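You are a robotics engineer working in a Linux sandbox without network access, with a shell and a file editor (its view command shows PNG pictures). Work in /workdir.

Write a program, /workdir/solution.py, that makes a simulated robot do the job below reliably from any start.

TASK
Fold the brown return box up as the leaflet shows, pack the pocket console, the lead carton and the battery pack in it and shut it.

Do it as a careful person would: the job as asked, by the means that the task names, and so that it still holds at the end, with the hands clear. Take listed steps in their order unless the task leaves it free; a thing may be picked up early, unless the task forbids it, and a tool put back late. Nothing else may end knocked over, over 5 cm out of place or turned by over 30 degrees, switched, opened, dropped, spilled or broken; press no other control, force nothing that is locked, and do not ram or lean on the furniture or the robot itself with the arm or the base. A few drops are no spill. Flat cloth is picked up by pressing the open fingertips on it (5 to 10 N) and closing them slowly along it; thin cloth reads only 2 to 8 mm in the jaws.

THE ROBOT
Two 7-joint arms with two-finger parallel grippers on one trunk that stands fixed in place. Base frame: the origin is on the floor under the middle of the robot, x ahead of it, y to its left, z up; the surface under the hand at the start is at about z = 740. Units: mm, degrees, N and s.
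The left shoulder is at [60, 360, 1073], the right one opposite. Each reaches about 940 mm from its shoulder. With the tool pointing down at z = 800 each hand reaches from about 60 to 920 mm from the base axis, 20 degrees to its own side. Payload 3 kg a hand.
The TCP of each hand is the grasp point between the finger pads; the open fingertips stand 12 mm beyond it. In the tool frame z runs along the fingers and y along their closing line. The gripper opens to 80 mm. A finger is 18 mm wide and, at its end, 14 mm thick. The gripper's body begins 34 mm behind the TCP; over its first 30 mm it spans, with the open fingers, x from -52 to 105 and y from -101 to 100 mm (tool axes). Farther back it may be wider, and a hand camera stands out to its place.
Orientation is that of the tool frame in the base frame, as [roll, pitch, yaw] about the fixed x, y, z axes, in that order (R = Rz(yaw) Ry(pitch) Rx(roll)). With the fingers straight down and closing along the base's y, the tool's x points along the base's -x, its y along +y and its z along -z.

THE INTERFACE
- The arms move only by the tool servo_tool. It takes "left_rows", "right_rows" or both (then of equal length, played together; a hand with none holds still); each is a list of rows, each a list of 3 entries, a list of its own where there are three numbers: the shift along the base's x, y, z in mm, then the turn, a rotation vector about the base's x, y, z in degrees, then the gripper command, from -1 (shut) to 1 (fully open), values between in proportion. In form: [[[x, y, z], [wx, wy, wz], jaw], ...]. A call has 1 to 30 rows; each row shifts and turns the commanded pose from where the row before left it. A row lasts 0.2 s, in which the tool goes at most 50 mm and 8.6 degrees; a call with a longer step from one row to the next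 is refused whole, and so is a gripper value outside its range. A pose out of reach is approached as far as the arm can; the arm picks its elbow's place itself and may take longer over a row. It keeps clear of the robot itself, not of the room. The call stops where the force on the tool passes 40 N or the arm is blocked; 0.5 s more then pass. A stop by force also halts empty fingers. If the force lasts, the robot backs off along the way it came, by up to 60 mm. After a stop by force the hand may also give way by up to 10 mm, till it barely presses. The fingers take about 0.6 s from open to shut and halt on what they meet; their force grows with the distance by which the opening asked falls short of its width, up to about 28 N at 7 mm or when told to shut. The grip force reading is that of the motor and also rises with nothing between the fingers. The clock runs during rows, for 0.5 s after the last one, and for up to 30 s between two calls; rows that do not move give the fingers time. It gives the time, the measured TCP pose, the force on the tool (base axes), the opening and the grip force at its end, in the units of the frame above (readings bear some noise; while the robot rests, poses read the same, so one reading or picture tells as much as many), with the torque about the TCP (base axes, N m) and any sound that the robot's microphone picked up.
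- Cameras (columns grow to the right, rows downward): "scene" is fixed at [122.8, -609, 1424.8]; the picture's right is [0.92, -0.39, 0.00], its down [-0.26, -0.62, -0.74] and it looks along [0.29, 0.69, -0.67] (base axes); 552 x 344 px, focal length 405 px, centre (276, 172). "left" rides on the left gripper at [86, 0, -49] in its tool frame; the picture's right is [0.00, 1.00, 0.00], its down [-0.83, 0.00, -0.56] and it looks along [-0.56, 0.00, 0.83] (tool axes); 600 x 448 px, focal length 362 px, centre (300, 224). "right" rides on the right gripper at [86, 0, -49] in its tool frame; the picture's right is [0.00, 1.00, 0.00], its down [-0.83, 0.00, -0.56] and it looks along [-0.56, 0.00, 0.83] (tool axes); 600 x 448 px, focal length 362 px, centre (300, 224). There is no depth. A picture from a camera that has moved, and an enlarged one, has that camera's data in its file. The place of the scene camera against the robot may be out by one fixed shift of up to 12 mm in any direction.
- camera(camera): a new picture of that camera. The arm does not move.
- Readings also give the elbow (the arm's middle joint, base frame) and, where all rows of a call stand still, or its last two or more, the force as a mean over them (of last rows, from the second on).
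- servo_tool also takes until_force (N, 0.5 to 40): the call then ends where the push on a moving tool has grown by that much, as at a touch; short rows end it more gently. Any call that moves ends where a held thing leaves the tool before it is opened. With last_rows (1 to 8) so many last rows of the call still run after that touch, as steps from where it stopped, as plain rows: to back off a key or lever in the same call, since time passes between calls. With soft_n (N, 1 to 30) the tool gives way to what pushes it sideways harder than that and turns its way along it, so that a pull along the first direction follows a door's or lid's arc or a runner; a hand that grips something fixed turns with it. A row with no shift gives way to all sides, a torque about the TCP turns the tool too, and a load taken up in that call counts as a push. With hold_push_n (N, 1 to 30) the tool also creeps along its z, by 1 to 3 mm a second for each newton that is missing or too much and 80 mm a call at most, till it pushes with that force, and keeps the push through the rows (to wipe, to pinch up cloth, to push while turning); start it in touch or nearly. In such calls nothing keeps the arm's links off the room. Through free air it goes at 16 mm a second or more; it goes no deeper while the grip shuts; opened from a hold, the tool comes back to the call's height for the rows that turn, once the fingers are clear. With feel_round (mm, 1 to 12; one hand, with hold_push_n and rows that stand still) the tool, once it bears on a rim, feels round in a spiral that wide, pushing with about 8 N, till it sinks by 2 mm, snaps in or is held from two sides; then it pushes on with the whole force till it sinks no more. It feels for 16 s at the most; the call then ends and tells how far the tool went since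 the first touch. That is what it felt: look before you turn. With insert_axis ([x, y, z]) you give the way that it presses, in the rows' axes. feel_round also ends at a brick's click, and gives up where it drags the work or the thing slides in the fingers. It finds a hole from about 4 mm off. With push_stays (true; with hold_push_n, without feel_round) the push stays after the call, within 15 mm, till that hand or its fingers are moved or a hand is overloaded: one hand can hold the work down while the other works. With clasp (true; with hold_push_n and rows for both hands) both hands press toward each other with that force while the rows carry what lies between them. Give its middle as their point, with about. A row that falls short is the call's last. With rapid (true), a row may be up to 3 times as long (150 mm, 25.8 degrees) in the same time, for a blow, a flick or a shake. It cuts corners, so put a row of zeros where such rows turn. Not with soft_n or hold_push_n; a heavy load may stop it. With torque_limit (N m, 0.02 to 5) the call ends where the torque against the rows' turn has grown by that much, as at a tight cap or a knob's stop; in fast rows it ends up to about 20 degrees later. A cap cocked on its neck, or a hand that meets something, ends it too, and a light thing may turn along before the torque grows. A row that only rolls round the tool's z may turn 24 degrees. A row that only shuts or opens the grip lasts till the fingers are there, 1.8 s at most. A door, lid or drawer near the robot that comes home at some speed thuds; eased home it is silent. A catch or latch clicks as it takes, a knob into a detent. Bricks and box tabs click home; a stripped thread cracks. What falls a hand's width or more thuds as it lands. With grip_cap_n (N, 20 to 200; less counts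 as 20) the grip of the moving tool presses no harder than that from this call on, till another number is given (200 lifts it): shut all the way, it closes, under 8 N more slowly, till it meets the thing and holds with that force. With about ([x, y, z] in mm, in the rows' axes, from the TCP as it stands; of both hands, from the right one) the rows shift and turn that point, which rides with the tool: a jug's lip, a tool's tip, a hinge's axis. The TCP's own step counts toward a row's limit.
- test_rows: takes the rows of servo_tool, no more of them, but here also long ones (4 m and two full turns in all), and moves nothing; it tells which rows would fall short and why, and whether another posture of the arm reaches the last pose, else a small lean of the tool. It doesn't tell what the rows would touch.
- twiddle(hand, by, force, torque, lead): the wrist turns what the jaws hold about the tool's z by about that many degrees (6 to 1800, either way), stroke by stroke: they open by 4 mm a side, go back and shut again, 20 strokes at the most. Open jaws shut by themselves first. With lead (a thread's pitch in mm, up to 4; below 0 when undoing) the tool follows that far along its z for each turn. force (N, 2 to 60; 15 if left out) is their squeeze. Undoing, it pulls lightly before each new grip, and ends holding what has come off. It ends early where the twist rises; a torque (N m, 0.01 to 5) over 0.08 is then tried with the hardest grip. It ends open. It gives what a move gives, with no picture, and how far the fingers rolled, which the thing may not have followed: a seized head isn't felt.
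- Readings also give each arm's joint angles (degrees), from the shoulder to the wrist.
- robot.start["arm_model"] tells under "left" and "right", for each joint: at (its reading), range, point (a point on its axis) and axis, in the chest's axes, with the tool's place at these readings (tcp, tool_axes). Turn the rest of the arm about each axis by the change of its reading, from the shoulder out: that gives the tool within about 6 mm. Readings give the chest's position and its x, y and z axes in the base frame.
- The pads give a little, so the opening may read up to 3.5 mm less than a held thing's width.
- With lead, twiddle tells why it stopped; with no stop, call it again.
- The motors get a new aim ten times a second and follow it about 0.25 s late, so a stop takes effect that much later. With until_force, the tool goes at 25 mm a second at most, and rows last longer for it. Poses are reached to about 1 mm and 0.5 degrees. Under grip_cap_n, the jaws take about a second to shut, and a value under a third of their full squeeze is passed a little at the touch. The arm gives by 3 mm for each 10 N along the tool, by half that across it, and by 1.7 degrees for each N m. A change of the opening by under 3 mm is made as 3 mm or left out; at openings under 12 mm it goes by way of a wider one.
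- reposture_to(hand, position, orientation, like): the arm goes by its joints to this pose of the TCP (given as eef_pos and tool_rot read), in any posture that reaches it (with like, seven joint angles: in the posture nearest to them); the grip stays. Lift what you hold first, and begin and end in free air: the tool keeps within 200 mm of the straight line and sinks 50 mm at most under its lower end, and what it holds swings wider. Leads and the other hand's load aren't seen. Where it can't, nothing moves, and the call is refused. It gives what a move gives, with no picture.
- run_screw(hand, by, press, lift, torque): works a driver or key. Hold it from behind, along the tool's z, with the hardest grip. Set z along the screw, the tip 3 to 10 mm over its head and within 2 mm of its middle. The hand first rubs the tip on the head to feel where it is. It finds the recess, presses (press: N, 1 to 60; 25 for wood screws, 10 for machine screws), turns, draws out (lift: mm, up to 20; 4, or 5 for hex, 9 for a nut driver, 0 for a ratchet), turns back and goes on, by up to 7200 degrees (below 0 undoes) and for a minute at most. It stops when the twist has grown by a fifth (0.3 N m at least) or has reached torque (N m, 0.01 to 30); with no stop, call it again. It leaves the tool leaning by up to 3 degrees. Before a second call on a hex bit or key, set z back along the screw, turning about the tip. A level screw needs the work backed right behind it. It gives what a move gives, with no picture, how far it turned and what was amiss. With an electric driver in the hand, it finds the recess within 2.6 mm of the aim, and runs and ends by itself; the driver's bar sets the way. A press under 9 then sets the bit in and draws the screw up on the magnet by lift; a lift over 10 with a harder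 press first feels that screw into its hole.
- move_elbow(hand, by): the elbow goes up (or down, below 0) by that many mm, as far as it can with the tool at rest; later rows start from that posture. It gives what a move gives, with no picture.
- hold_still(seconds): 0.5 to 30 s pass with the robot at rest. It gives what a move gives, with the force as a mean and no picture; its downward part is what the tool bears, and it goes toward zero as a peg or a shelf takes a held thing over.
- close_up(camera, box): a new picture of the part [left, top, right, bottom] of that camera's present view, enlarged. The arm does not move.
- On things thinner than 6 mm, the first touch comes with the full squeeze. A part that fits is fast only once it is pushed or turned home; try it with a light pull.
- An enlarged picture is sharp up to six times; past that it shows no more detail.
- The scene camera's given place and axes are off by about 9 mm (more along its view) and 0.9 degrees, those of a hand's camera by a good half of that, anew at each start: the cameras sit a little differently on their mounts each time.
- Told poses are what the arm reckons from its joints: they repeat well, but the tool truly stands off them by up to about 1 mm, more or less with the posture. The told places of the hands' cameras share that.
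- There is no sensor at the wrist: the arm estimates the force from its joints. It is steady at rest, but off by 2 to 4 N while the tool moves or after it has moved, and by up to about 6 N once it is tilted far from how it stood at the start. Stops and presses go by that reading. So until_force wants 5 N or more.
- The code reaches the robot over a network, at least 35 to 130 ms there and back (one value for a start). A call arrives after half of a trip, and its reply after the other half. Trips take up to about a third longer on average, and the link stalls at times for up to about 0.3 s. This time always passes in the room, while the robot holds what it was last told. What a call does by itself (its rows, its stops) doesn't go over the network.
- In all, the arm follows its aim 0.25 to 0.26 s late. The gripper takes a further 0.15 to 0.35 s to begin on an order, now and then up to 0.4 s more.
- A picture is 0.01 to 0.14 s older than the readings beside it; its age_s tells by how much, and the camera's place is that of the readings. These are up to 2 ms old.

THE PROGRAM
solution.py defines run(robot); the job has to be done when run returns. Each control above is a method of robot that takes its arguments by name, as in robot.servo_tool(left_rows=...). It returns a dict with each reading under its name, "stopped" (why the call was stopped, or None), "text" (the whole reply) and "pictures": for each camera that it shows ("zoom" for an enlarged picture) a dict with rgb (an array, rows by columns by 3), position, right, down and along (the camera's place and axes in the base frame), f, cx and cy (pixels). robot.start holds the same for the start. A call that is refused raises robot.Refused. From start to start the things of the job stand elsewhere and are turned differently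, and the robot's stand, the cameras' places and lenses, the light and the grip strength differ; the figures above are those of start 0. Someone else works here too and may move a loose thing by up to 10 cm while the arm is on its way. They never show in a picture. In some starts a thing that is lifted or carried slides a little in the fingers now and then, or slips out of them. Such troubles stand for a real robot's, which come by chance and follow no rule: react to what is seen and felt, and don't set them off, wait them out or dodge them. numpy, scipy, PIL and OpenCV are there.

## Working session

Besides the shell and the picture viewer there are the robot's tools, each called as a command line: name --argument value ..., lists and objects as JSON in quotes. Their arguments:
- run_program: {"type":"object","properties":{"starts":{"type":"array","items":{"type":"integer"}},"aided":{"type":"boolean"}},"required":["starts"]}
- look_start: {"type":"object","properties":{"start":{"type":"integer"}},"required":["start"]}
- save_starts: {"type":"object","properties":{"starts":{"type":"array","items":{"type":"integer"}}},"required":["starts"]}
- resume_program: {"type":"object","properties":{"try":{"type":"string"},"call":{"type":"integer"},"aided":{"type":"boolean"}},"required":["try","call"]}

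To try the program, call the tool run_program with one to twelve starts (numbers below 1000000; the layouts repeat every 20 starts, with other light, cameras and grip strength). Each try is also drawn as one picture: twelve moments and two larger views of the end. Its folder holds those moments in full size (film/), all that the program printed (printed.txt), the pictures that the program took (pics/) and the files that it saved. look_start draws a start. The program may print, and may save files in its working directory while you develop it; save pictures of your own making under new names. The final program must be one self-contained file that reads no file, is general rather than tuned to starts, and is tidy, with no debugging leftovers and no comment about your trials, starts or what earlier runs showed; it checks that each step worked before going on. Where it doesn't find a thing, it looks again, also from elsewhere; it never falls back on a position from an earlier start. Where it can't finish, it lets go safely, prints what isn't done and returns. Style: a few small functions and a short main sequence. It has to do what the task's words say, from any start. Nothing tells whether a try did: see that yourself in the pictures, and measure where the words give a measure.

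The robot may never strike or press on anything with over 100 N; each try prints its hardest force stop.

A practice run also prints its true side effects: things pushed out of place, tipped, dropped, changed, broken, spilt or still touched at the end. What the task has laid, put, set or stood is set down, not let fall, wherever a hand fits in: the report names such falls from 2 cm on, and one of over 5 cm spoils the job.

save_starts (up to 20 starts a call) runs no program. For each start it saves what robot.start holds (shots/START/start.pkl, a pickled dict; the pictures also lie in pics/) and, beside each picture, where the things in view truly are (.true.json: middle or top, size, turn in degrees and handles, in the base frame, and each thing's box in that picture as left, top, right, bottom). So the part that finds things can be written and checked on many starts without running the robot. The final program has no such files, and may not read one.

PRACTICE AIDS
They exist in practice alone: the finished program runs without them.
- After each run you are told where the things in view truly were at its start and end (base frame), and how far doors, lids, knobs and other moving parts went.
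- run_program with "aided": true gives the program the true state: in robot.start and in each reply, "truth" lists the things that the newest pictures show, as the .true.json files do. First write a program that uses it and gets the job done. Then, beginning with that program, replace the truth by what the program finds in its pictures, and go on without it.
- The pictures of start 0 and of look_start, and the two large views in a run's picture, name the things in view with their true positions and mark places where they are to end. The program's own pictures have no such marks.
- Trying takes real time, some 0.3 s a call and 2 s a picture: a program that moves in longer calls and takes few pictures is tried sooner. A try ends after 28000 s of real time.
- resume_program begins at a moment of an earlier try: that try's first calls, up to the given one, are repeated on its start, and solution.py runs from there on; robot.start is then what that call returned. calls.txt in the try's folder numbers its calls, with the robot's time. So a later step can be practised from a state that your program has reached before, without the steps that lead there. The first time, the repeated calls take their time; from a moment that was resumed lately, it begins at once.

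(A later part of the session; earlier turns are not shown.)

```bash
cd /workdir && cat src/c_seeing.py src/d_job.py
```

```text
# ---------------------------------------------------------------- seeing

# log(R / G) and log(B / G), less those of the green mat
TINTS = {"mat": (0, 0), "grey": (.24, .12), "card": (.44, -.16), "board": (.01, .3), "purple": (.38, .8),
         "orange": (.83, -.62), "teal": (-.45, .14), "yellow": (.42, -.8), "red": (1, -.05)}
CELL = 3.0
GRID = np.stack(np.meshgrid(np.arange(60, 1020, CELL), np.arange(-720, 960, CELL)), -1)


def sample(image, pixels):
    x, y = np.moveaxis(pixels.astype("f4"), -1, 0)
    return cv2.remap(image.astype("f4"), np.atleast_2d(x), np.atleast_2d(y), cv2.INTER_LINEAR)


def painted(shape, outlines):
    mask = np.zeros(shape, "u1")
    for outline in outlines:
        hull = cv2.convexHull(np.clip(outline, -5e3, 5e3).reshape(-1, 2).astype("f4"))
        cv2.fillConvexPoly(mask, np.round(hull * 8).astype("i4"), 1, shift=3)
    return mask


class Shot:
    """A picture of a hand's camera. Its mount (turn and shift against the told place) is shared."""

    def __init__(self, picture, mount):
        self.picture, self.mount = picture, mount
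        self.axes = np.array([picture[key] for key in ("right", "down", "along")]).T
        rgb = cv2.GaussianBlur(picture["rgb"].astype("f4"), (0, 0), .8) + 4
        self.light, self.tint = rgb.max(-1), np.log(rgb[..., [0, 2]] / rgb[..., 1:2])

    def greens(self):
        return self.tint[(self.tint.sum(-1) < -.22) & (self.light > 35)]

    def sort_tints(self, mat):
        self.tint -= mat
        self.kind = np.argmin([((self.tint - np.float32(tint)) ** 2).sum(-1) for tint in TINTS.values()], 0)
        shade = (self.shows("orange", "yellow") > 0) & (self.light < .75 * np.median(self.light))
        self.kind[shade] = list(TINTS).index("card")
        self.kind[self.light < 22] = -1

    def shows(self, *kinds):
        return np.isin(self.kind, [list(TINTS).index(kind) for kind in kinds]).astype("f4")

    def pixels(self, points):
        seen = ((points - self.picture["position"]) @ self.axes - self.mount[3:]) @ turn(self.mount[:3])
        centre = np.array([self.picture["cx"], self.picture["cy"]]) - .5
        return self.picture["f"] * seen[..., :2] / np.maximum(seen[..., 2:], 20) + centre

    def from_above(self, image, height=0):
        return sample(image, self.pixels(np.dstack([GRID, np.full(GRID.shape[:2], TABLE + height)])))

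    def silhouette(self, solids):
        return painted(self.light.shape, map(self.pixels, solids))

    def rim(self, solids):
        """Points along the outline of the solids: their weights on the corners, pixels and normals."""
        corners = self.pixels(np.concatenate([solid.reshape(-1, 3) for solid in solids]))
        weights, normals, first = [], [], 0
        for solid in solids:
            own = corners[first:first + solid.size // 3].astype("f4")
            hull = first + cv2.convexHull(own, returnPoints=False)[:, 0]
            first += len(own)
            for a, b in zip(hull, np.roll(hull, -1)):
                along = corners[b] - corners[a]
                length = np.linalg.norm(along)
                for t in np.arange(3, min(length, 1500) - 2, 5) / max(length, 1):
                    weights.append(np.bincount([a, b], [1 - t, t], len(corners)))
                    normals.append([along[1] / length, -along[0] / length])
        weights, normals = np.reshape(weights, (-1, len(corners))), np.reshape(normals, (-1, 2))
        pixels = self.pixels(weights @ np.concatenate([solid.reshape(-1, 3) for solid in solids]))
        keep = ((pixels > 6) & (pixels < np.array(self.light.shape[::-1]) - 7)).all(1)
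        if keep.any():
            keep &= sample(self.silhouette(solids), pixels[:, None] + normals[:, None] * [[2.5], [5]]).max(1) < .3
        return weights[keep], pixels[keep], normals[keep]

    def edges(self, solids, look, span):
        """The edges found within span pixels of that outline: weights, pixels and normals."""
        weights, pixels, normals = self.rim(solids)
        if not len(pixels):
            return weights, pixels, normals
        steps = np.arange(-span - 3, span + 3.1, .5)
        lines = pixels[:, None] + normals[:, None] * steps[:, None]
        level, inside, outside = (sample(image, lines) for image in look)
        drop = (level[:, 4:-8] - level[:, 8:-4]) * (inside[:, :-12] > .6) * (outside[:, 12:] > .6)
        best = np.argmax(drop * np.exp(-(steps[6:-6] / span) ** 2 / 2), 1)
        near = np.maximum(drop - drop[np.arange(len(best)), best, None] / 2, 0) * (abs(np.arange(drop.shape[1]) - best[:, None]) < 6)
        found = near.max(1) > .07
        offsets = near[found] @ steps[6:-6] / near[found].sum(1)
        return weights[found], pixels[found] + normals[found] * offsets[:, None], normals[found]


def view(target, heading=180, tilt=10, distance=370, gap=0):
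    """The pose in which the hand's camera looks at a target, tilted from straight down."""
    R = tool(heading, 34 - tilt)
    return put(np.array(target) - distance * R @ [-.56, 0, .83], R, gap, (86, 0, -49))


def table_map(shots, *kinds, height=0):
    return np.max([shot.from_above(shot.shows(*kinds), height) for shot in shots], 0)


def card_look(shot):
    """A level that drops at the edge of card, what counts as inside and what as outside."""
    card = shot.shows("card")
    return shot.tint[..., 0] - .6 * shot.tint[..., 1], card, shot.shows("mat", "board") * ~ndimage.binary_fill_holes(card)


def settle(shots, looks, solids_of, states, ranges):
    """Coarse fit: takes the likeliest state and tries each entry over its range for the best silhouette."""
    gains = [inside - outside for _, inside, outside in looks]

    def cover(trial):
        solids = solids_of(trial)
        return sum(float((shot.silhouette(solids) * gain).sum()) for shot, gain in zip(shots, gains))

    state = max(states, key=cover)
    for scale in (1, .25):
        for key, reach in ranges.items():
            values = state[key] + np.linspace(-1, 1, 9 if key in PLACE else 21) * reach * scale
            trials = [dict(state, **{key: value}) for value in (values if key in PLACE else np.unique(values.clip(0, 115)))]
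            state = max(trials, key=lambda trial: cover(trial) - 30 * abs(trial[key] - state[key]) / reach)
    return state


def fit(shots, looks, solids_of, state, ranges, mounts=()):
    """Fine fit of the state, and of the camera mounts if given, to the edges in the shots."""
    keys = list(ranges)
    start = np.concatenate([[state[key] for key in keys], *(0 * mount for mount in mounts)])
    slack = np.concatenate([list(ranges.values()), *([.3, .3, .3, 2, 2, 2] for _ in mounts)])
    values = np.concatenate([start[:len(keys)], *mounts])
    limit = slack * np.where(np.arange(len(slack)) < len(keys), 1, 20)

    def solids_at(values):
        for mount, part in zip(mounts, values[len(keys):].reshape(-1, 6)):
            mount[:] = part
        return solids_of(dict(state, **dict(zip(keys, values))))

    def misses(values):
        corners = np.concatenate([solid.reshape(-1, 3) for solid in solids_at(values)])
        return np.concatenate([((shot.pixels(weights @ corners) - pixels) * normals).sum(1)
                               for shot, (weights, pixels, normals) in zip(shots, edges)] + [(values - start) / slack])

    for span in (14, 7, 4, 3):
        edges = [shot.edges(solids_at(values), look, span) for shot, look in zip(shots, looks)]
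        values = optimize.least_squares(misses, values, loss="cauchy", f_scale=span / 5, x_scale=slack, max_nfev=8,
                                        bounds=(start - limit, start + limit)).x
    support = np.sum(abs(misses(values)[:-len(values)]) < 1.5)
    return dict(state, **dict(zip(keys, values))), support


def best_match(gain, solids_of, state, yaws):
    """The state, moved to the place where the solids' footprint gathers most of a map of gains."""
    results = []
    for yaw in yaws:
        outlines = [solid[..., :2] / CELL for solid in solids_of(dict(state, x=0, y=0, yaw=yaw))]
        radius = int(max(abs(outline).max() for outline in outlines)) + 2
        template = painted((2 * radius + 1,) * 2, [outline + radius for outline in outlines]).astype("f4")
        scores = cv2.filter2D(gain, -1, template, borderType=cv2.BORDER_CONSTANT)
        cell = np.unravel_index(scores.argmax(), scores.shape)
        results.append((scores[cell] / template.sum(), *GRID[cell], yaw))
    score, *place = max(results)
    return dict(state, **dict(zip(PLACE, place))), score


# ---------------------------------------------------------------- knowing where things are

class Job:
    """The robot and what it knows: its cameras' mounts, the box's state and the room on the table."""

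    def __init__(self, robot):
        self.robot, self.arms = robot, Arms(robot)
        self.mounts, self.mats = {hand: np.zeros(6) for hand in HANDS}, {}
        self.box, self.room = {}, {}

    def shoot(self, hand):
        shot = Shot(self.robot.camera(camera=hand)["pictures"][hand], self.mounts[hand])
        shot.sort_tints(self.mats.setdefault(hand, np.median(shot.greens(), 0)))
        return shot

    def shoot_from(self, **poses):
        self.arms.travel(height=240 if "back" in self.box else 130, **poses)
        for hand in poses:
            self.arms.untwist(hand)
        return [self.shoot(hand) for hand in poses]

    def search(self, shots, yaws):
        gain = table_map(shots, "card") - 2 * table_map(shots, "mat", "board")
        self.box, score = best_match(gain, box_solids, self.box, yaws)
        return score

    def measure(self, shots, creases=(), shapes=({},), mounts=()):
        """Fits the box's place and these creases to the shots. False if it doesn't explain them."""
        looks, place = [card_look(shot) for shot in shots], dict(x=14, y=14, yaw=5)
        states = [{**dict.fromkeys(creases, 0), **self.box, **shape} for shape in shapes]
        self.box = settle(shots, looks, box_solids, states, {**place, **dict.fromkeys(creases, 100)})
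        self.box, support = fit(shots, looks, box_solids, self.box, {**place, **dict.fromkeys(creases, 20)}, mounts)
        masks = [shot.silhouette(box_solids(self.box)) for shot in shots]
        bare = sum((mask * outside).sum() for mask, (_, _, outside) in zip(masks, looks)) / (np.sum(masks) + 1)
        return support > 60 and bare < .04

    def look(self, *creases, v=70, shapes=({},)):
        """Measures the box from above and from the front, and searches for it if it has moved. Gives the shots."""
        for aside in (0, 0, 90, -90):
            with recovering(self):
                shots = self.shoot_from(left=view((0, v + aside, 0)), right=view((0, v + aside - 70, 0), 264, 45))
                found = self.measure(shots, creases, shapes)
                if not found and self.search(shots[:1], self.box["yaw"] + np.arange(-40, 41, 4)) > .3:
                    found = self.measure(shots, creases, shapes)
                moved = np.linalg.norm(place_of(self.box)[:2] - self.arms.place[:2])
                self.arms.place = place_of(self.box)
                if found and moved < 60:
                    return shots
        raise Trouble("the box is not seen clearly")

    def survey(self):
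        """Finds the flat blank, calibrates the cameras on it and maps the table."""
        shots = []
        for lean, x, y in ((28, 450, 210), (0, 500, 210), (28, 600, 330)):
            shots += self.shoot_from(**{hand: Pose(np.array([x, SIDE[hand] * y, 330]), tool(180, lean), 0)
                                        for hand in HANDS})
            if len(shots) > 2 and self.search(shots, range(-180, 180, 4)) > .6:
                break
        else:
            raise Trouble("the flat box is not found")
        self.measure(shots)
        self.arms.place = np.array([*to_base(place_of(self.box), (0, 40, 0))[:2], 0])
        aside = Pose(np.array([-40, -400, 330]), tool(), 0)
        self.arms.travel(right=aside)
        for target, heading, tilt in (((0, -30, 0), 115, 25), ((0, 10, 0), 235, 20), ((0, 290, 0), 265, 42)):
            shots += self.shoot_from(left=view(target, heading, tilt))
        shots += self.shoot_from(left=view((0, 40, 0)), right=view((0, -40, 0), 250, 45))
        if not self.measure(shots, mounts=list(self.mounts.values())):
            raise Trouble("the flat box does not match the leaflet's")
        self.arms.place = place_of(self.box)
        self.map_room(shots)

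    def map_room(self, shots):
        """Signed distances to the table's near edge, to the order board and to tall things."""
        def largest(mask):
            labels, _ = ndimage.label(ndimage.binary_opening(mask, iterations=2))
            return labels == np.bincount(labels[labels > 0], minlength=2)[1:].argmax() + 1

        def distance(mask):
            return CELL * (ndimage.distance_transform_edt(~mask) - ndimage.distance_transform_edt(mask))

        mat = table_map(shots, "mat") > .5
        blank = painted(mat.shape, [(solid[..., :2] - GRID[0, 0]) / CELL for solid in box_solids(self.box)]) > 0
        free = largest(mat | ndimage.binary_dilation(blank, iterations=3))
        near_mat = ndimage.binary_fill_holes(ndimage.binary_dilation(free, iterations=8))
        blue = largest((table_map(shots, "board", height=8) > .5) & near_mat)
        board = painted(mat.shape, [np.argwhere(blue)[:, ::-1]] if blue.any() else []) > 0
        rows = (free & mat).sum(1) > 40
        edge = np.percentile(GRID[0, (free & mat)[rows].argmax(1), 0], 25) - CELL / 2
        self.room = {"edge": GRID[..., 0] - edge, "board": distance(board),
                     "tall": distance(~free & ~ndimage.binary_dilation(board, iterations=5) & (GRID[..., 0] > edge + 150))}

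    def room_at(self, kind, points):
        return sample(self.room[kind], (np.asarray(points)[..., :2] - GRID[0, 0]) / CELL)


# ---------------------------------------------------------------- making room to work

LEANING = {"left": tool(-90, 30), "right": tool(90, 30)}
OUTWARD = tool(-90, -10)

# What each stage needs, in the box frame: points on the table, a fingertip's place that is either
# clear on it or clear off it, points off the board, points clear of tall things, poses in reach, and
# the turn that suits the wrists.
FRONT_RIM = [(-150, 0), (-150, -130), (-92, -186), (-46, -186), (0, -186), (46, -186), (92, -186), (150, -130), (150, 0)]
TRAY_NEEDS = dict(
    edge=[(-100, -76), (-100, 76), (-55, -170), (-55, 210)], finger=(-160, -30), board=FRONT_RIM + [(-28, -228), (0, -228)],
    tall=[(210, -150), (210, -75), (210, 0), (210, 75), (210, 150), (140, 250), (80, 315), (60, 430)],
    left=[((-120, 115, 38), tool()), ((120, 0, 12), tool()), ((0, 200, 12), LEANING["left"])],
    right=[((105, -85, 38), tool()), ((-15, -60, 60), tool()), ((-15, -215, 12), tool())], yaw=-5)
LID_NEEDS = dict(
    edge=[(-100, -76), (-100, 76), (-75, 270), (-50, 335)], finger=(-148, 200),
    board=[(-105, -88), (-35, -88), (35, -88), (105, -88), (-105, 0), (105, 0)],
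    tall=[(160, -80), (160, 30), (200, 110), (200, 215), (200, 320), (40, 430), (40, 560)],
    left=[((-45, 326, 12), tool()), ((-20, 90, 200), tool()), ((130, 215, 12), tool())],
    right=[((36, 182, 17), LEANING["right"]), ((-72, 200, 30), OUTWARD), ((45, 28, 100), tool()),
           ((10, -125, 60), tool(90, 70))], yaw=3)


def margins(job, needs, places):
    """By how many mm each place (x, y, yaw) meets the tightest of the needs."""
    def turned(vectors):
        u, v = np.asarray(vectors, float).reshape(-1, 2).T
        cos, sin = unit(places[:, 2:])
        return np.dstack([u * cos - v * sin, u * sin + v * cos])

    def room(kind, points):
        return job.room_at(kind, places[:, None, :2] + turned(points))

    parts = [room(kind, needs[kind]).min(1) for kind in ("edge", "board", "tall")]
    parts.append(abs(room("edge", needs["finger"])[:, 0]) - 8)
    for hand in HANDS:
        for point, R in needs[hand]:
            wrist = point - WRIST * R[:, 2]
            arm = np.insert(places[:, :2] + turned(wrist[:2])[:, 0], 2, TABLE + wrist[2], 1) - job.arms.shoulders[hand]
            along = (arm * np.insert(turned(R[:2, 2])[:, 0], 2, R[2, 2], 1)).sum(1)
            stretch = np.hypot(np.sqrt((arm ** 2).sum(1) - along ** 2) - 88, along)
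            parts += [700 - stretch, stretch - 235]
    return np.min(parts, 0)


def make_room(job, needs, slide):
    """Slides the box to where a stage can be done, unless it lies well enough."""
    places = np.mgrid[380:660:6, -40:300:6, -15:13:3].reshape(3, -1).T.astype(float)

    def merit(places):
        way = np.linalg.norm(places[:, :2] - job.arms.place[:2], axis=1)
        return np.minimum(margins(job, needs, places), 16) - .6 * abs(places[:, 2] - needs["yaw"]) - .03 * way

    for _ in range(3):
        merits = merit(places)
        if merit(job.arms.place[None])[0] > merits.max() - 4:
            return
        with recovering(job):
            slide(job, np.linspace(job.arms.place, places[merits.argmax()], 9))
            job.arms.place = places[merits.argmax()]
            job.box.update(zip(PLACE, job.arms.place))
        job.look()


def slide_blank(job, way):
    """Moves the flat blank along a way of places, under the fingertips of both hands."""
    for bow in range(0, 81, 20):
        bent = way + np.outer(np.sin(np.linspace(0, np.pi, len(way))), (0, bow, 0))
        if job.room_at("board", [to_base(place, np.insert(FRONT_RIM, 2, 0, 1)) for place in bent[1:-1]]).min() > 6:
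            way = bent
            break
    spots, paths = {"left": (25, 190, -1), "right": (0, -70, -1)}, {}
    for hand, spot in spots.items():
        R = tool(180 - way[0][2], 0, 15 * SIDE[hand])
        paths[hand] = [put(to_frame(way[0], to_base(place, spot)), R, 0, (0, 14 * SIDE[hand], 12)) for place in way]
    job.arms.travel(**{hand: shifted(path[0], (0, 0, 12)) for hand, path in paths.items()})
    job.arms.move(mm=3, **{hand: path[:1] for hand, path in paths.items()})
    job.arms.move(mm=10, **paths)


def slide_tray(job, way):
    """Moves the tray along a way of places, by its front wall."""
    grip = Pose(np.array([0, -73, 42]), tool(), 40)
    job.arms.travel(right=grip)
    job.arms.grip("right", 0)
    job.arms.go("right", *(Pose(to_frame(way[0], to_base(place, grip.p)), tool(180 + place[2] - way[0][2]), 0)
                           for place in way), mm=12, deg=3)
    job.arms.grip("right", 40)


def pin(job, hand, u, v, R, gap=70, top=3, force=18):
    """Presses the card down with the fingertips."""
    lowest = (-9 * np.sign(R[2, 0].round(2)), 0, 12)
    job.arms.travel(height=top + 90, **{hand: put((u, v, top + 5), R, gap, lowest)})
    job.arms.press(hand, put((u, v, top), R, gap, lowest), force)
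```

```bash
cd /workdir && cat src/e_folding.py
```

```text
# ---------------------------------------------------------------- folding

class Finger:
    """Poses of a hand that pushes a panel up about its crease, which lies at `at` and faces `out`."""

    def __init__(self, hand, at, out, length, R, part, gap=0, lowest=-5):
        self.hand, self.length, self.R, self.part, self.gap, self.lowest = hand, length, R, part, gap, lowest
        self.at, self.out = np.array([*at, 0]), np.array([*unit(out), 0])

    def pose(self, reach, height):
        return put(self.at + self.out * reach + [0, 0, max(height, self.lowest)], self.R, self.gap, self.part)

    def arc(self, angles, inset):
        radius = self.length - inset
        return [self.pose(radius * cos + 1.5 * sin, 1.5 + radius * sin - 1.5 * cos) for cos, sin in map(unit, angles)]


def touch_down(arms, finger, height):
    """Brings the fingertip down to the table, gently, a little way off the panel's edge."""
    arms.go(finger.hand, finger.pose(finger.length + 8, height + 5), mm=15)
    arms.go(finger.hand, finger.pose(finger.length + 7, height), mm=1.2)


def catch_edge(arms, finger, sink):
    """Pushes a fingertip along the table against a flat panel's edge; gives how far it had to aim."""
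    hand, length = finger.hand, finger.length
    arms.travel(height=80, **{hand: finger.pose(length + 8, 15)})
    touch_down(arms, finger, .5 - sink)
    arms.go(hand, finger.pose(length + 4, .5 - sink), mm=2)
    idle = arms.force(hand) @ finger.out
    for inset in range(5, 14, 2):
        arms.go(hand, finger.pose(length - inset, -sink), mm=3)
        if arms.force(hand) @ finger.out - idle > 7:
            break
    return inset


def pry_up(arms, finger, sink):
    """Lifts a flat panel by friction on its edge, then again from below, so that it stays ajar."""
    inset = catch_edge(arms, finger, sink)
    arms.go(finger.hand, *finger.arc(range(5, 41, 5), inset), mm=2.5)
    arms.go(finger.hand, finger.pose(finger.length + 8, 27), mm=10)
    touch_down(arms, finger, 1.5)
    arms.go(finger.hand, *finger.arc(range(2, 73, 10), 10), mm=5)
    arms.go(finger.hand, finger.pose(finger.length + 8, 42), mm=12)


def overbend(arms, finger, peak, seconds):
    """Folds a panel that is ajar far past upright and holds it there, against its spring."""
    arms.travel(height=80, **{finger.hand: finger.pose(finger.length + 11, 15)})
    touch_down(arms, finger, 3)
    arms.go(finger.hand, *finger.arc(range(5, 136, 10), 9), mm=8)
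    arms.go(finger.hand, *finger.arc([peak], 9), mm=2)
    arms.wait(seconds)
    arms.go(finger.hand, *finger.arc(range(140, 69, -10), 9), finger.pose(30, 100), mm=12)


class Pair:
    """The two side walls or the two lid wings: the left hand works the far one, the right the near."""

    def __init__(self, kind, crease, length, spots, pins, far_tip, good):
        self.crease, self.length, self.spots, self.pins, self.good = crease, length, spots, pins, good
        self.names = {"left": "far " + kind, "right": "near " + kind}
        far, near = ((crease, spots["left"]), 0, length), ((-crease, spots["right"]), 180, length)
        self.prying = {"left": Finger("left", *far, turn([0, 2.5, 0]) @ LEANING["left"], (-9, -40, 12), 80),
                       "right": Finger("right", *near, OUTWARD, (9, -14, 12))}
        self.bending = {"left": Finger("left", *far, *far_tip), "right": self.prying["right"]}

    def pinch(self, job, hand):
        spot = (SIDE[hand] * self.crease, self.spots[hand] + 10 * SIDE[hand], self.length - 11)
        grip = Pose(np.array(spot), tool(-90, 20 * (hand == "left")), 56)
        job.arms.travel(height=88, **{hand: grip})
        if job.arms.grip(hand, 0) < 1:
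            raise Trouble(f"the {self.names[hand]} is not in the jaws")
        job.arms.go(hand, shifted(grip, (0, 0, -5), 0), mm=3)

    def release(self, job, hand):
        job.arms.go(hand, shifted(job.arms.aimed(hand), (0, 0, 5)), mm=3)
        job.arms.grip(hand, 40)

    def stand_up(self, job, seconds):
        """Pries both panels up and overbends them till they stay upright. The other hand holds the box."""
        (low, high), peaks = self.good, dict.fromkeys(HANDS, 160)
        for attempt in range(9):
            angles = {hand: job.box.get(name, 0) for hand, name in self.names.items()}
            if all(low <= angle <= high for angle in angles.values()):
                return
            flat = [hand for hand in ("right", "left") if angles[hand] < 11]
            short = [hand for hand in HANDS if angles[hand] < low]
            hand = (flat + short + [max(angles, key=angles.get)])[0]
            other, finger = OTHER[hand], (self.prying if flat else self.bending)[hand]
            with recovering(job):
                if hand == "left":
                    job.arms.travel(left=finger.pose(self.length + 8, 90))
                if angles[other] > 60:
                    self.pinch(job, other)
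                else:
                    pin(job, other, *self.pins[other])
                if flat:
                    pry_up(job.arms, finger, .5 + .3 * max(attempt - 1, 0))
                elif short:
                    peaks[hand] += np.clip(low + 2 - angles[hand], 3, 8) * (angles[hand] > 60)
                    overbend(job.arms, finger, peaks[hand], seconds)
                else:
                    self.pinch(job, hand)
                    self.release(job, hand)
                if angles[other] > 60:
                    self.release(job, other)
            job.look(*self.names.values(), v=self.spots["left"] / 2 + 60)
        raise Trouble("the panels do not stay upright")


def fold_sides(job):
    pins = {"left": (0, 20, LEANING["left"]), "right": (-55, -45, OUTWARD)}
    far_tip = tool(180, 20), (9, 0, 12), 20, 7.5
    Pair("side", 96.5, 51.5, {"left": 20, "right": -30}, pins, far_tip, good=(85, 92)).stand_up(job, 8)


def fold_ear(job, hand, name):
    """Takes an ear from above, twists it far inward and leaves it square to its side wall."""
    side, end = (1 if "far" in name else -1), (1 if "back" in name else -1)
    cos, sin = unit(job.box[name.split()[0] + " side"])
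    up, inward = np.array([side * cos, 0, sin]), np.array([-side * sin, 0, cos])

    def at(angle, gap=0):
        along = np.array([0, end * unit(angle)[0], 0]) + unit(angle)[1] * inward
        ahead = -along if name == "near back ear" else along
        R = np.column_stack([ahead, np.cross(-up, ahead), -up])
        return Pose(np.array([side * 96.5, end * 73, 1.5]) + 36.5 * up + 45 * along, R, gap)

    start = max(job.box.get(name, 0), 15)
    job.arms.travel(height=90, **{hand: at(start, 80)})
    if job.arms.grip(hand, 0) < 1:
        job.arms.grip(hand, 80)
        raise Trouble(f"the {name} is not in the jaws")
    job.arms.go(hand, *map(at, np.linspace(start, 145, 10)))
    job.arms.wait(4)
    job.arms.go(hand, *map(at, np.linspace(145, 86, 5)))
    job.arms.grip(hand, 24)
    job.box[name] = 84


def fold_ears(job):
    for hand, end, sides, spot in (("left", "back", ("far", "near"), (0, -155, tool(-90), 60)),
                                   ("right", "front", ("near", "far"), (0, 200, LEANING["left"]))):
        names = [f"{side} {end} ear" for side in sides]
        for attempt in range(4):
            open_ears = [name for name in names if job.box.get(name, 0) < 50]
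            if not open_ears:
                break
            with recovering(job):
                pin(job, OTHER[hand], *spot, force=12)
                for name in open_ears:
                    fold_ear(job, hand, name)
            job.look("near side", "far side", *names)
            job.box.update({name: min(job.box[name], 86) for name in names})
        else:
            raise Trouble(f"the {end} ears are not folded in")


STRIP = ("front", "top", "inner")
STRIP_FINGER = Finger("right", (-41, -76.5), -90, 109.5, tool(180, 4), (-9, 14, 12))


def behind_strip(angle, radius, roll=0, gap=0):
    """The back of the inner fingertip at an angle and radius about the front crease."""
    cos, sin = unit(angle)
    return put((-41, -76.5 - radius * cos, radius * sin), tool(180, 4, -roll), gap, (-9, gap / 2 + 14, 12))


def pry_strip(arms, sink):
    """Lifts the end of the strip that makes the front wall, so that it stays ajar."""
    radius = STRIP_FINGER.length - catch_edge(arms, STRIP_FINGER, sink)
    arms.go("right", *(behind_strip(angle, radius - less) for angle, less in (
        (5, 0), (10, 1), (15, 2), (20, 3), (30, 8), (36, 14), (40, 20))), mm=3.5)
    arms.wait(2)
    arms.go("right", STRIP_FINGER.pose(115, 50), mm=12)


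def roll_strip(arms, curled):
    """Rolls the strip up and over the ears, till it hangs between the jaws."""
    def pad(v, z, roll, gap):
        return put((-50, v, z), tool(180, 0, -roll), gap, (0, -gap / 2, 12))

    if curled:
        arms.travel(right=pad(-132, 26, 38, 80))
        arms.go("right", pad(-80, 34, 35, 60), mm=5)
    else:
        arms.travel(right=STRIP_FINGER.pose(117, 15))
        touch_down(arms, STRIP_FINGER, 3)
        arms.go("right", *(behind_strip(*stage) for stage in (
            (2, 100), (10, 97), (20, 94), (30, 90, 5, 12), (40, 88, 12, 24), (55, 86, 20, 36), (70, 84, 25, 42),
            (85, 83, 28, 50), (100, 83, 30, 56), (120, 83, 33, 56))), mm=6, deg=3)
    arms.go("right", pad(-79, 40, 33, 40), pad(-79, 45, 35, 26), mm=4)
    arms.go("right", pad(-79, 27, 35, 26), mm=3)
    arms.wait(4)
    arms.go("right", pad(-78, 30, 24, 36), pad(-78, 28, 8, 34), pad(-78, 20, 0, 34), mm=4, deg=3)
    arms.go("right", pad(-78, 20, 0, 22), mm=3)


def astride(height, gap, roll=0):
    """The right hand with its fingers on both sides of the front wall."""
    return Pose(np.array([-50, -73, height]), tool(180, 0, roll), gap)


def hover(arms):
    arms.go("right", astride(26, 20), mm=3)
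    arms.trim(right=astride(26, 20))


def press_and_rock(arms, gap, then, rolls):
    """Bears on the wall with the palm, changes the grip and rocks the hand."""
    arms.press("right", astride(22, gap), 24, mm=1.5)
    arms.grip("right", then)
    arms.go("right", *(astride(arms.aimed("right").p[2], then, roll) for roll in rolls * 3), mm=1.5, deg=2)
    arms.grip("right", 20)
    hover(arms)


def seat_tabs(arms):
    """Closes the doubled wall lightly, works its tabs into their slots till they click and presses them home."""
    hover(arms)
    for gap in (7, 6, 7.5, 5):
        for height in (32, 35, 38):
            if arms.grip("right", gap) > 12:  # the tabs have caught on the floor
                arms.go("right", astride(height, gap), mm=1.5)
        if not 6 < arms.opening("right") < 14:
            raise Trouble("the front wall is not doubled over")
        press_and_rock(arms, gap, 0, (13, -2))
        if arms.heard.count("click") >= 2:
            break
    press_and_rock(arms, 20, 20, (6, -4))
    arms.go("right", astride(30, 40), mm=4)


def fold_front_wall(job):
    shapes = [dict(zip(STRIP, angles)) for angles in ((0, 0, 0), (3, 20, 8), (52, 55, 60), (90, 88, 92))]
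    job.arms.heard = ""
    for attempt in range(6):
        angles = [job.box.get(name, 0) for name in STRIP]
        with recovering(job):
            pin(job, "left", 0, 66, tool(-90, 45), gap=28)
            if sum(angles) < 12:
                pry_strip(job.arms, .5 + .3 * attempt)
            else:
                roll_strip(job.arms, curled=angles[0] > 30)
                job.arms.go("left", shifted(job.arms.aimed("left"), (0, 0, 14)), mm=5)
                seat_tabs(job.arms)
        seated = job.arms.heard.count("click") >= 2
        job.look(*STRIP[:1 if seated else 3], shapes=shapes[3:] if seated else shapes)
        if seated and job.box["front"] > 82:
            return
    raise Trouble("the front wall's tabs have not clicked home")


def fold_flap(job):
    def finger(roll=0):
        return Finger("left", (-26, 270.5), 90, 44, tool(180, 4, roll), (-9, -14, 12))

    for attempt in range(5):
        with recovering(job):
            pin(job, "right", 36, 182, LEANING["right"])
            if job.box.get("flap", 0) < 11:
                pry_up(job.arms, finger(), .5 + .3 * attempt)
            job.arms.travel(height=0, left=finger().pose(54, 60))
            touch_down(job.arms, finger(), 3)
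            job.arms.go("left", *(finger(np.clip((angle - 55) / 2, 0, 20)).arc([angle], 7)[0] for angle in range(5, 116, 10)), mm=6)
            job.arms.go("left", finger(20).pose(40, 50), finger(20).pose(60, 120), mm=15)
        job.look("flap", v=200)
        if job.box["flap"] > 35:
            return
    raise Trouble("the lid's flap does not stay up")


def fold_wings(job):
    pins = {"left": (50, 232, tool(-90, 20), 30), "right": (-40, 180, tool(90, 40), 60)}
    far_tip = LEANING["left"], (-9, 14, 12)
    Pair("wing", 91.5, 44, {"left": 222, "right": 187}, pins, far_tip, good=(84, 97)).stand_up(job, 6)


def along_lid(back, lid, distance=143):
    """The place (v, z) in the lid's card at a distance from its crease, for these two crease angles."""
    return np.array([76.5, 1.5]) + 51 * unit(back) + distance * unit(back + lid)


def fold_back_wall(job):
    """Swings lid and back wall upright by the flap, and lets them sink back to leave the box open."""
    def pinch(back, lid, roll, gap=0):
        return Pose(np.array([-20, *along_lid(back, lid) + 30 * unit(90 - roll)]), tool(180, 0, roll), gap)

    arms = job.arms
    for attempt in range(3):
        with recovering(job):
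            back, lid = job.box.get("back", 0), job.box.get("lid", 0)
            astride = pinch(back, lid, 90 - back - lid - job.box["flap"], 28)._replace(R=tool(180, 0, 20 - back))
            pin(job, "right", -55, -51, tool(62, 45), gap=80, top=54)
            arms.travel(height=astride.p[2] + 90, left=shifted(astride, (0, 12, 30)))
            arms.go("left", astride, pinch(back, lid, 22 - back)._replace(gap=28), mm=10)
            if arms.grip("left", 0) < 1:
                raise Trouble("the flap is not in the jaws")
            swing = [pinch(angle, min(angle / 4, 8), max(22 - .55 * angle, -12)) for angle in np.linspace(back + 5, 85, 12)]
            arms.go("left", *swing[:-2], mm=10, deg=4)
            with suppress(Trouble):
                arms.go("left", *swing[-2:], mm=10, deg=4)
            arms.wait(5)
            arms.go("left", *(pinch(angle, 4, max(22 - .6 * angle, -12)) for angle in (70, 60, 50)), mm=15, deg=5)
            arms.grip("left", 40)
            arms.go("left", shifted(arms.aimed("left"), (0, 0, 60)))
            job.box.update(back=30, lid=18, flap=40)
        job.look("back", "lid", "flap", v=170)
        if job.box["back"] > 15 and job.box["back"] + job.box["lid"] > 30:
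            return
    raise Trouble("the back wall is not creased")
```

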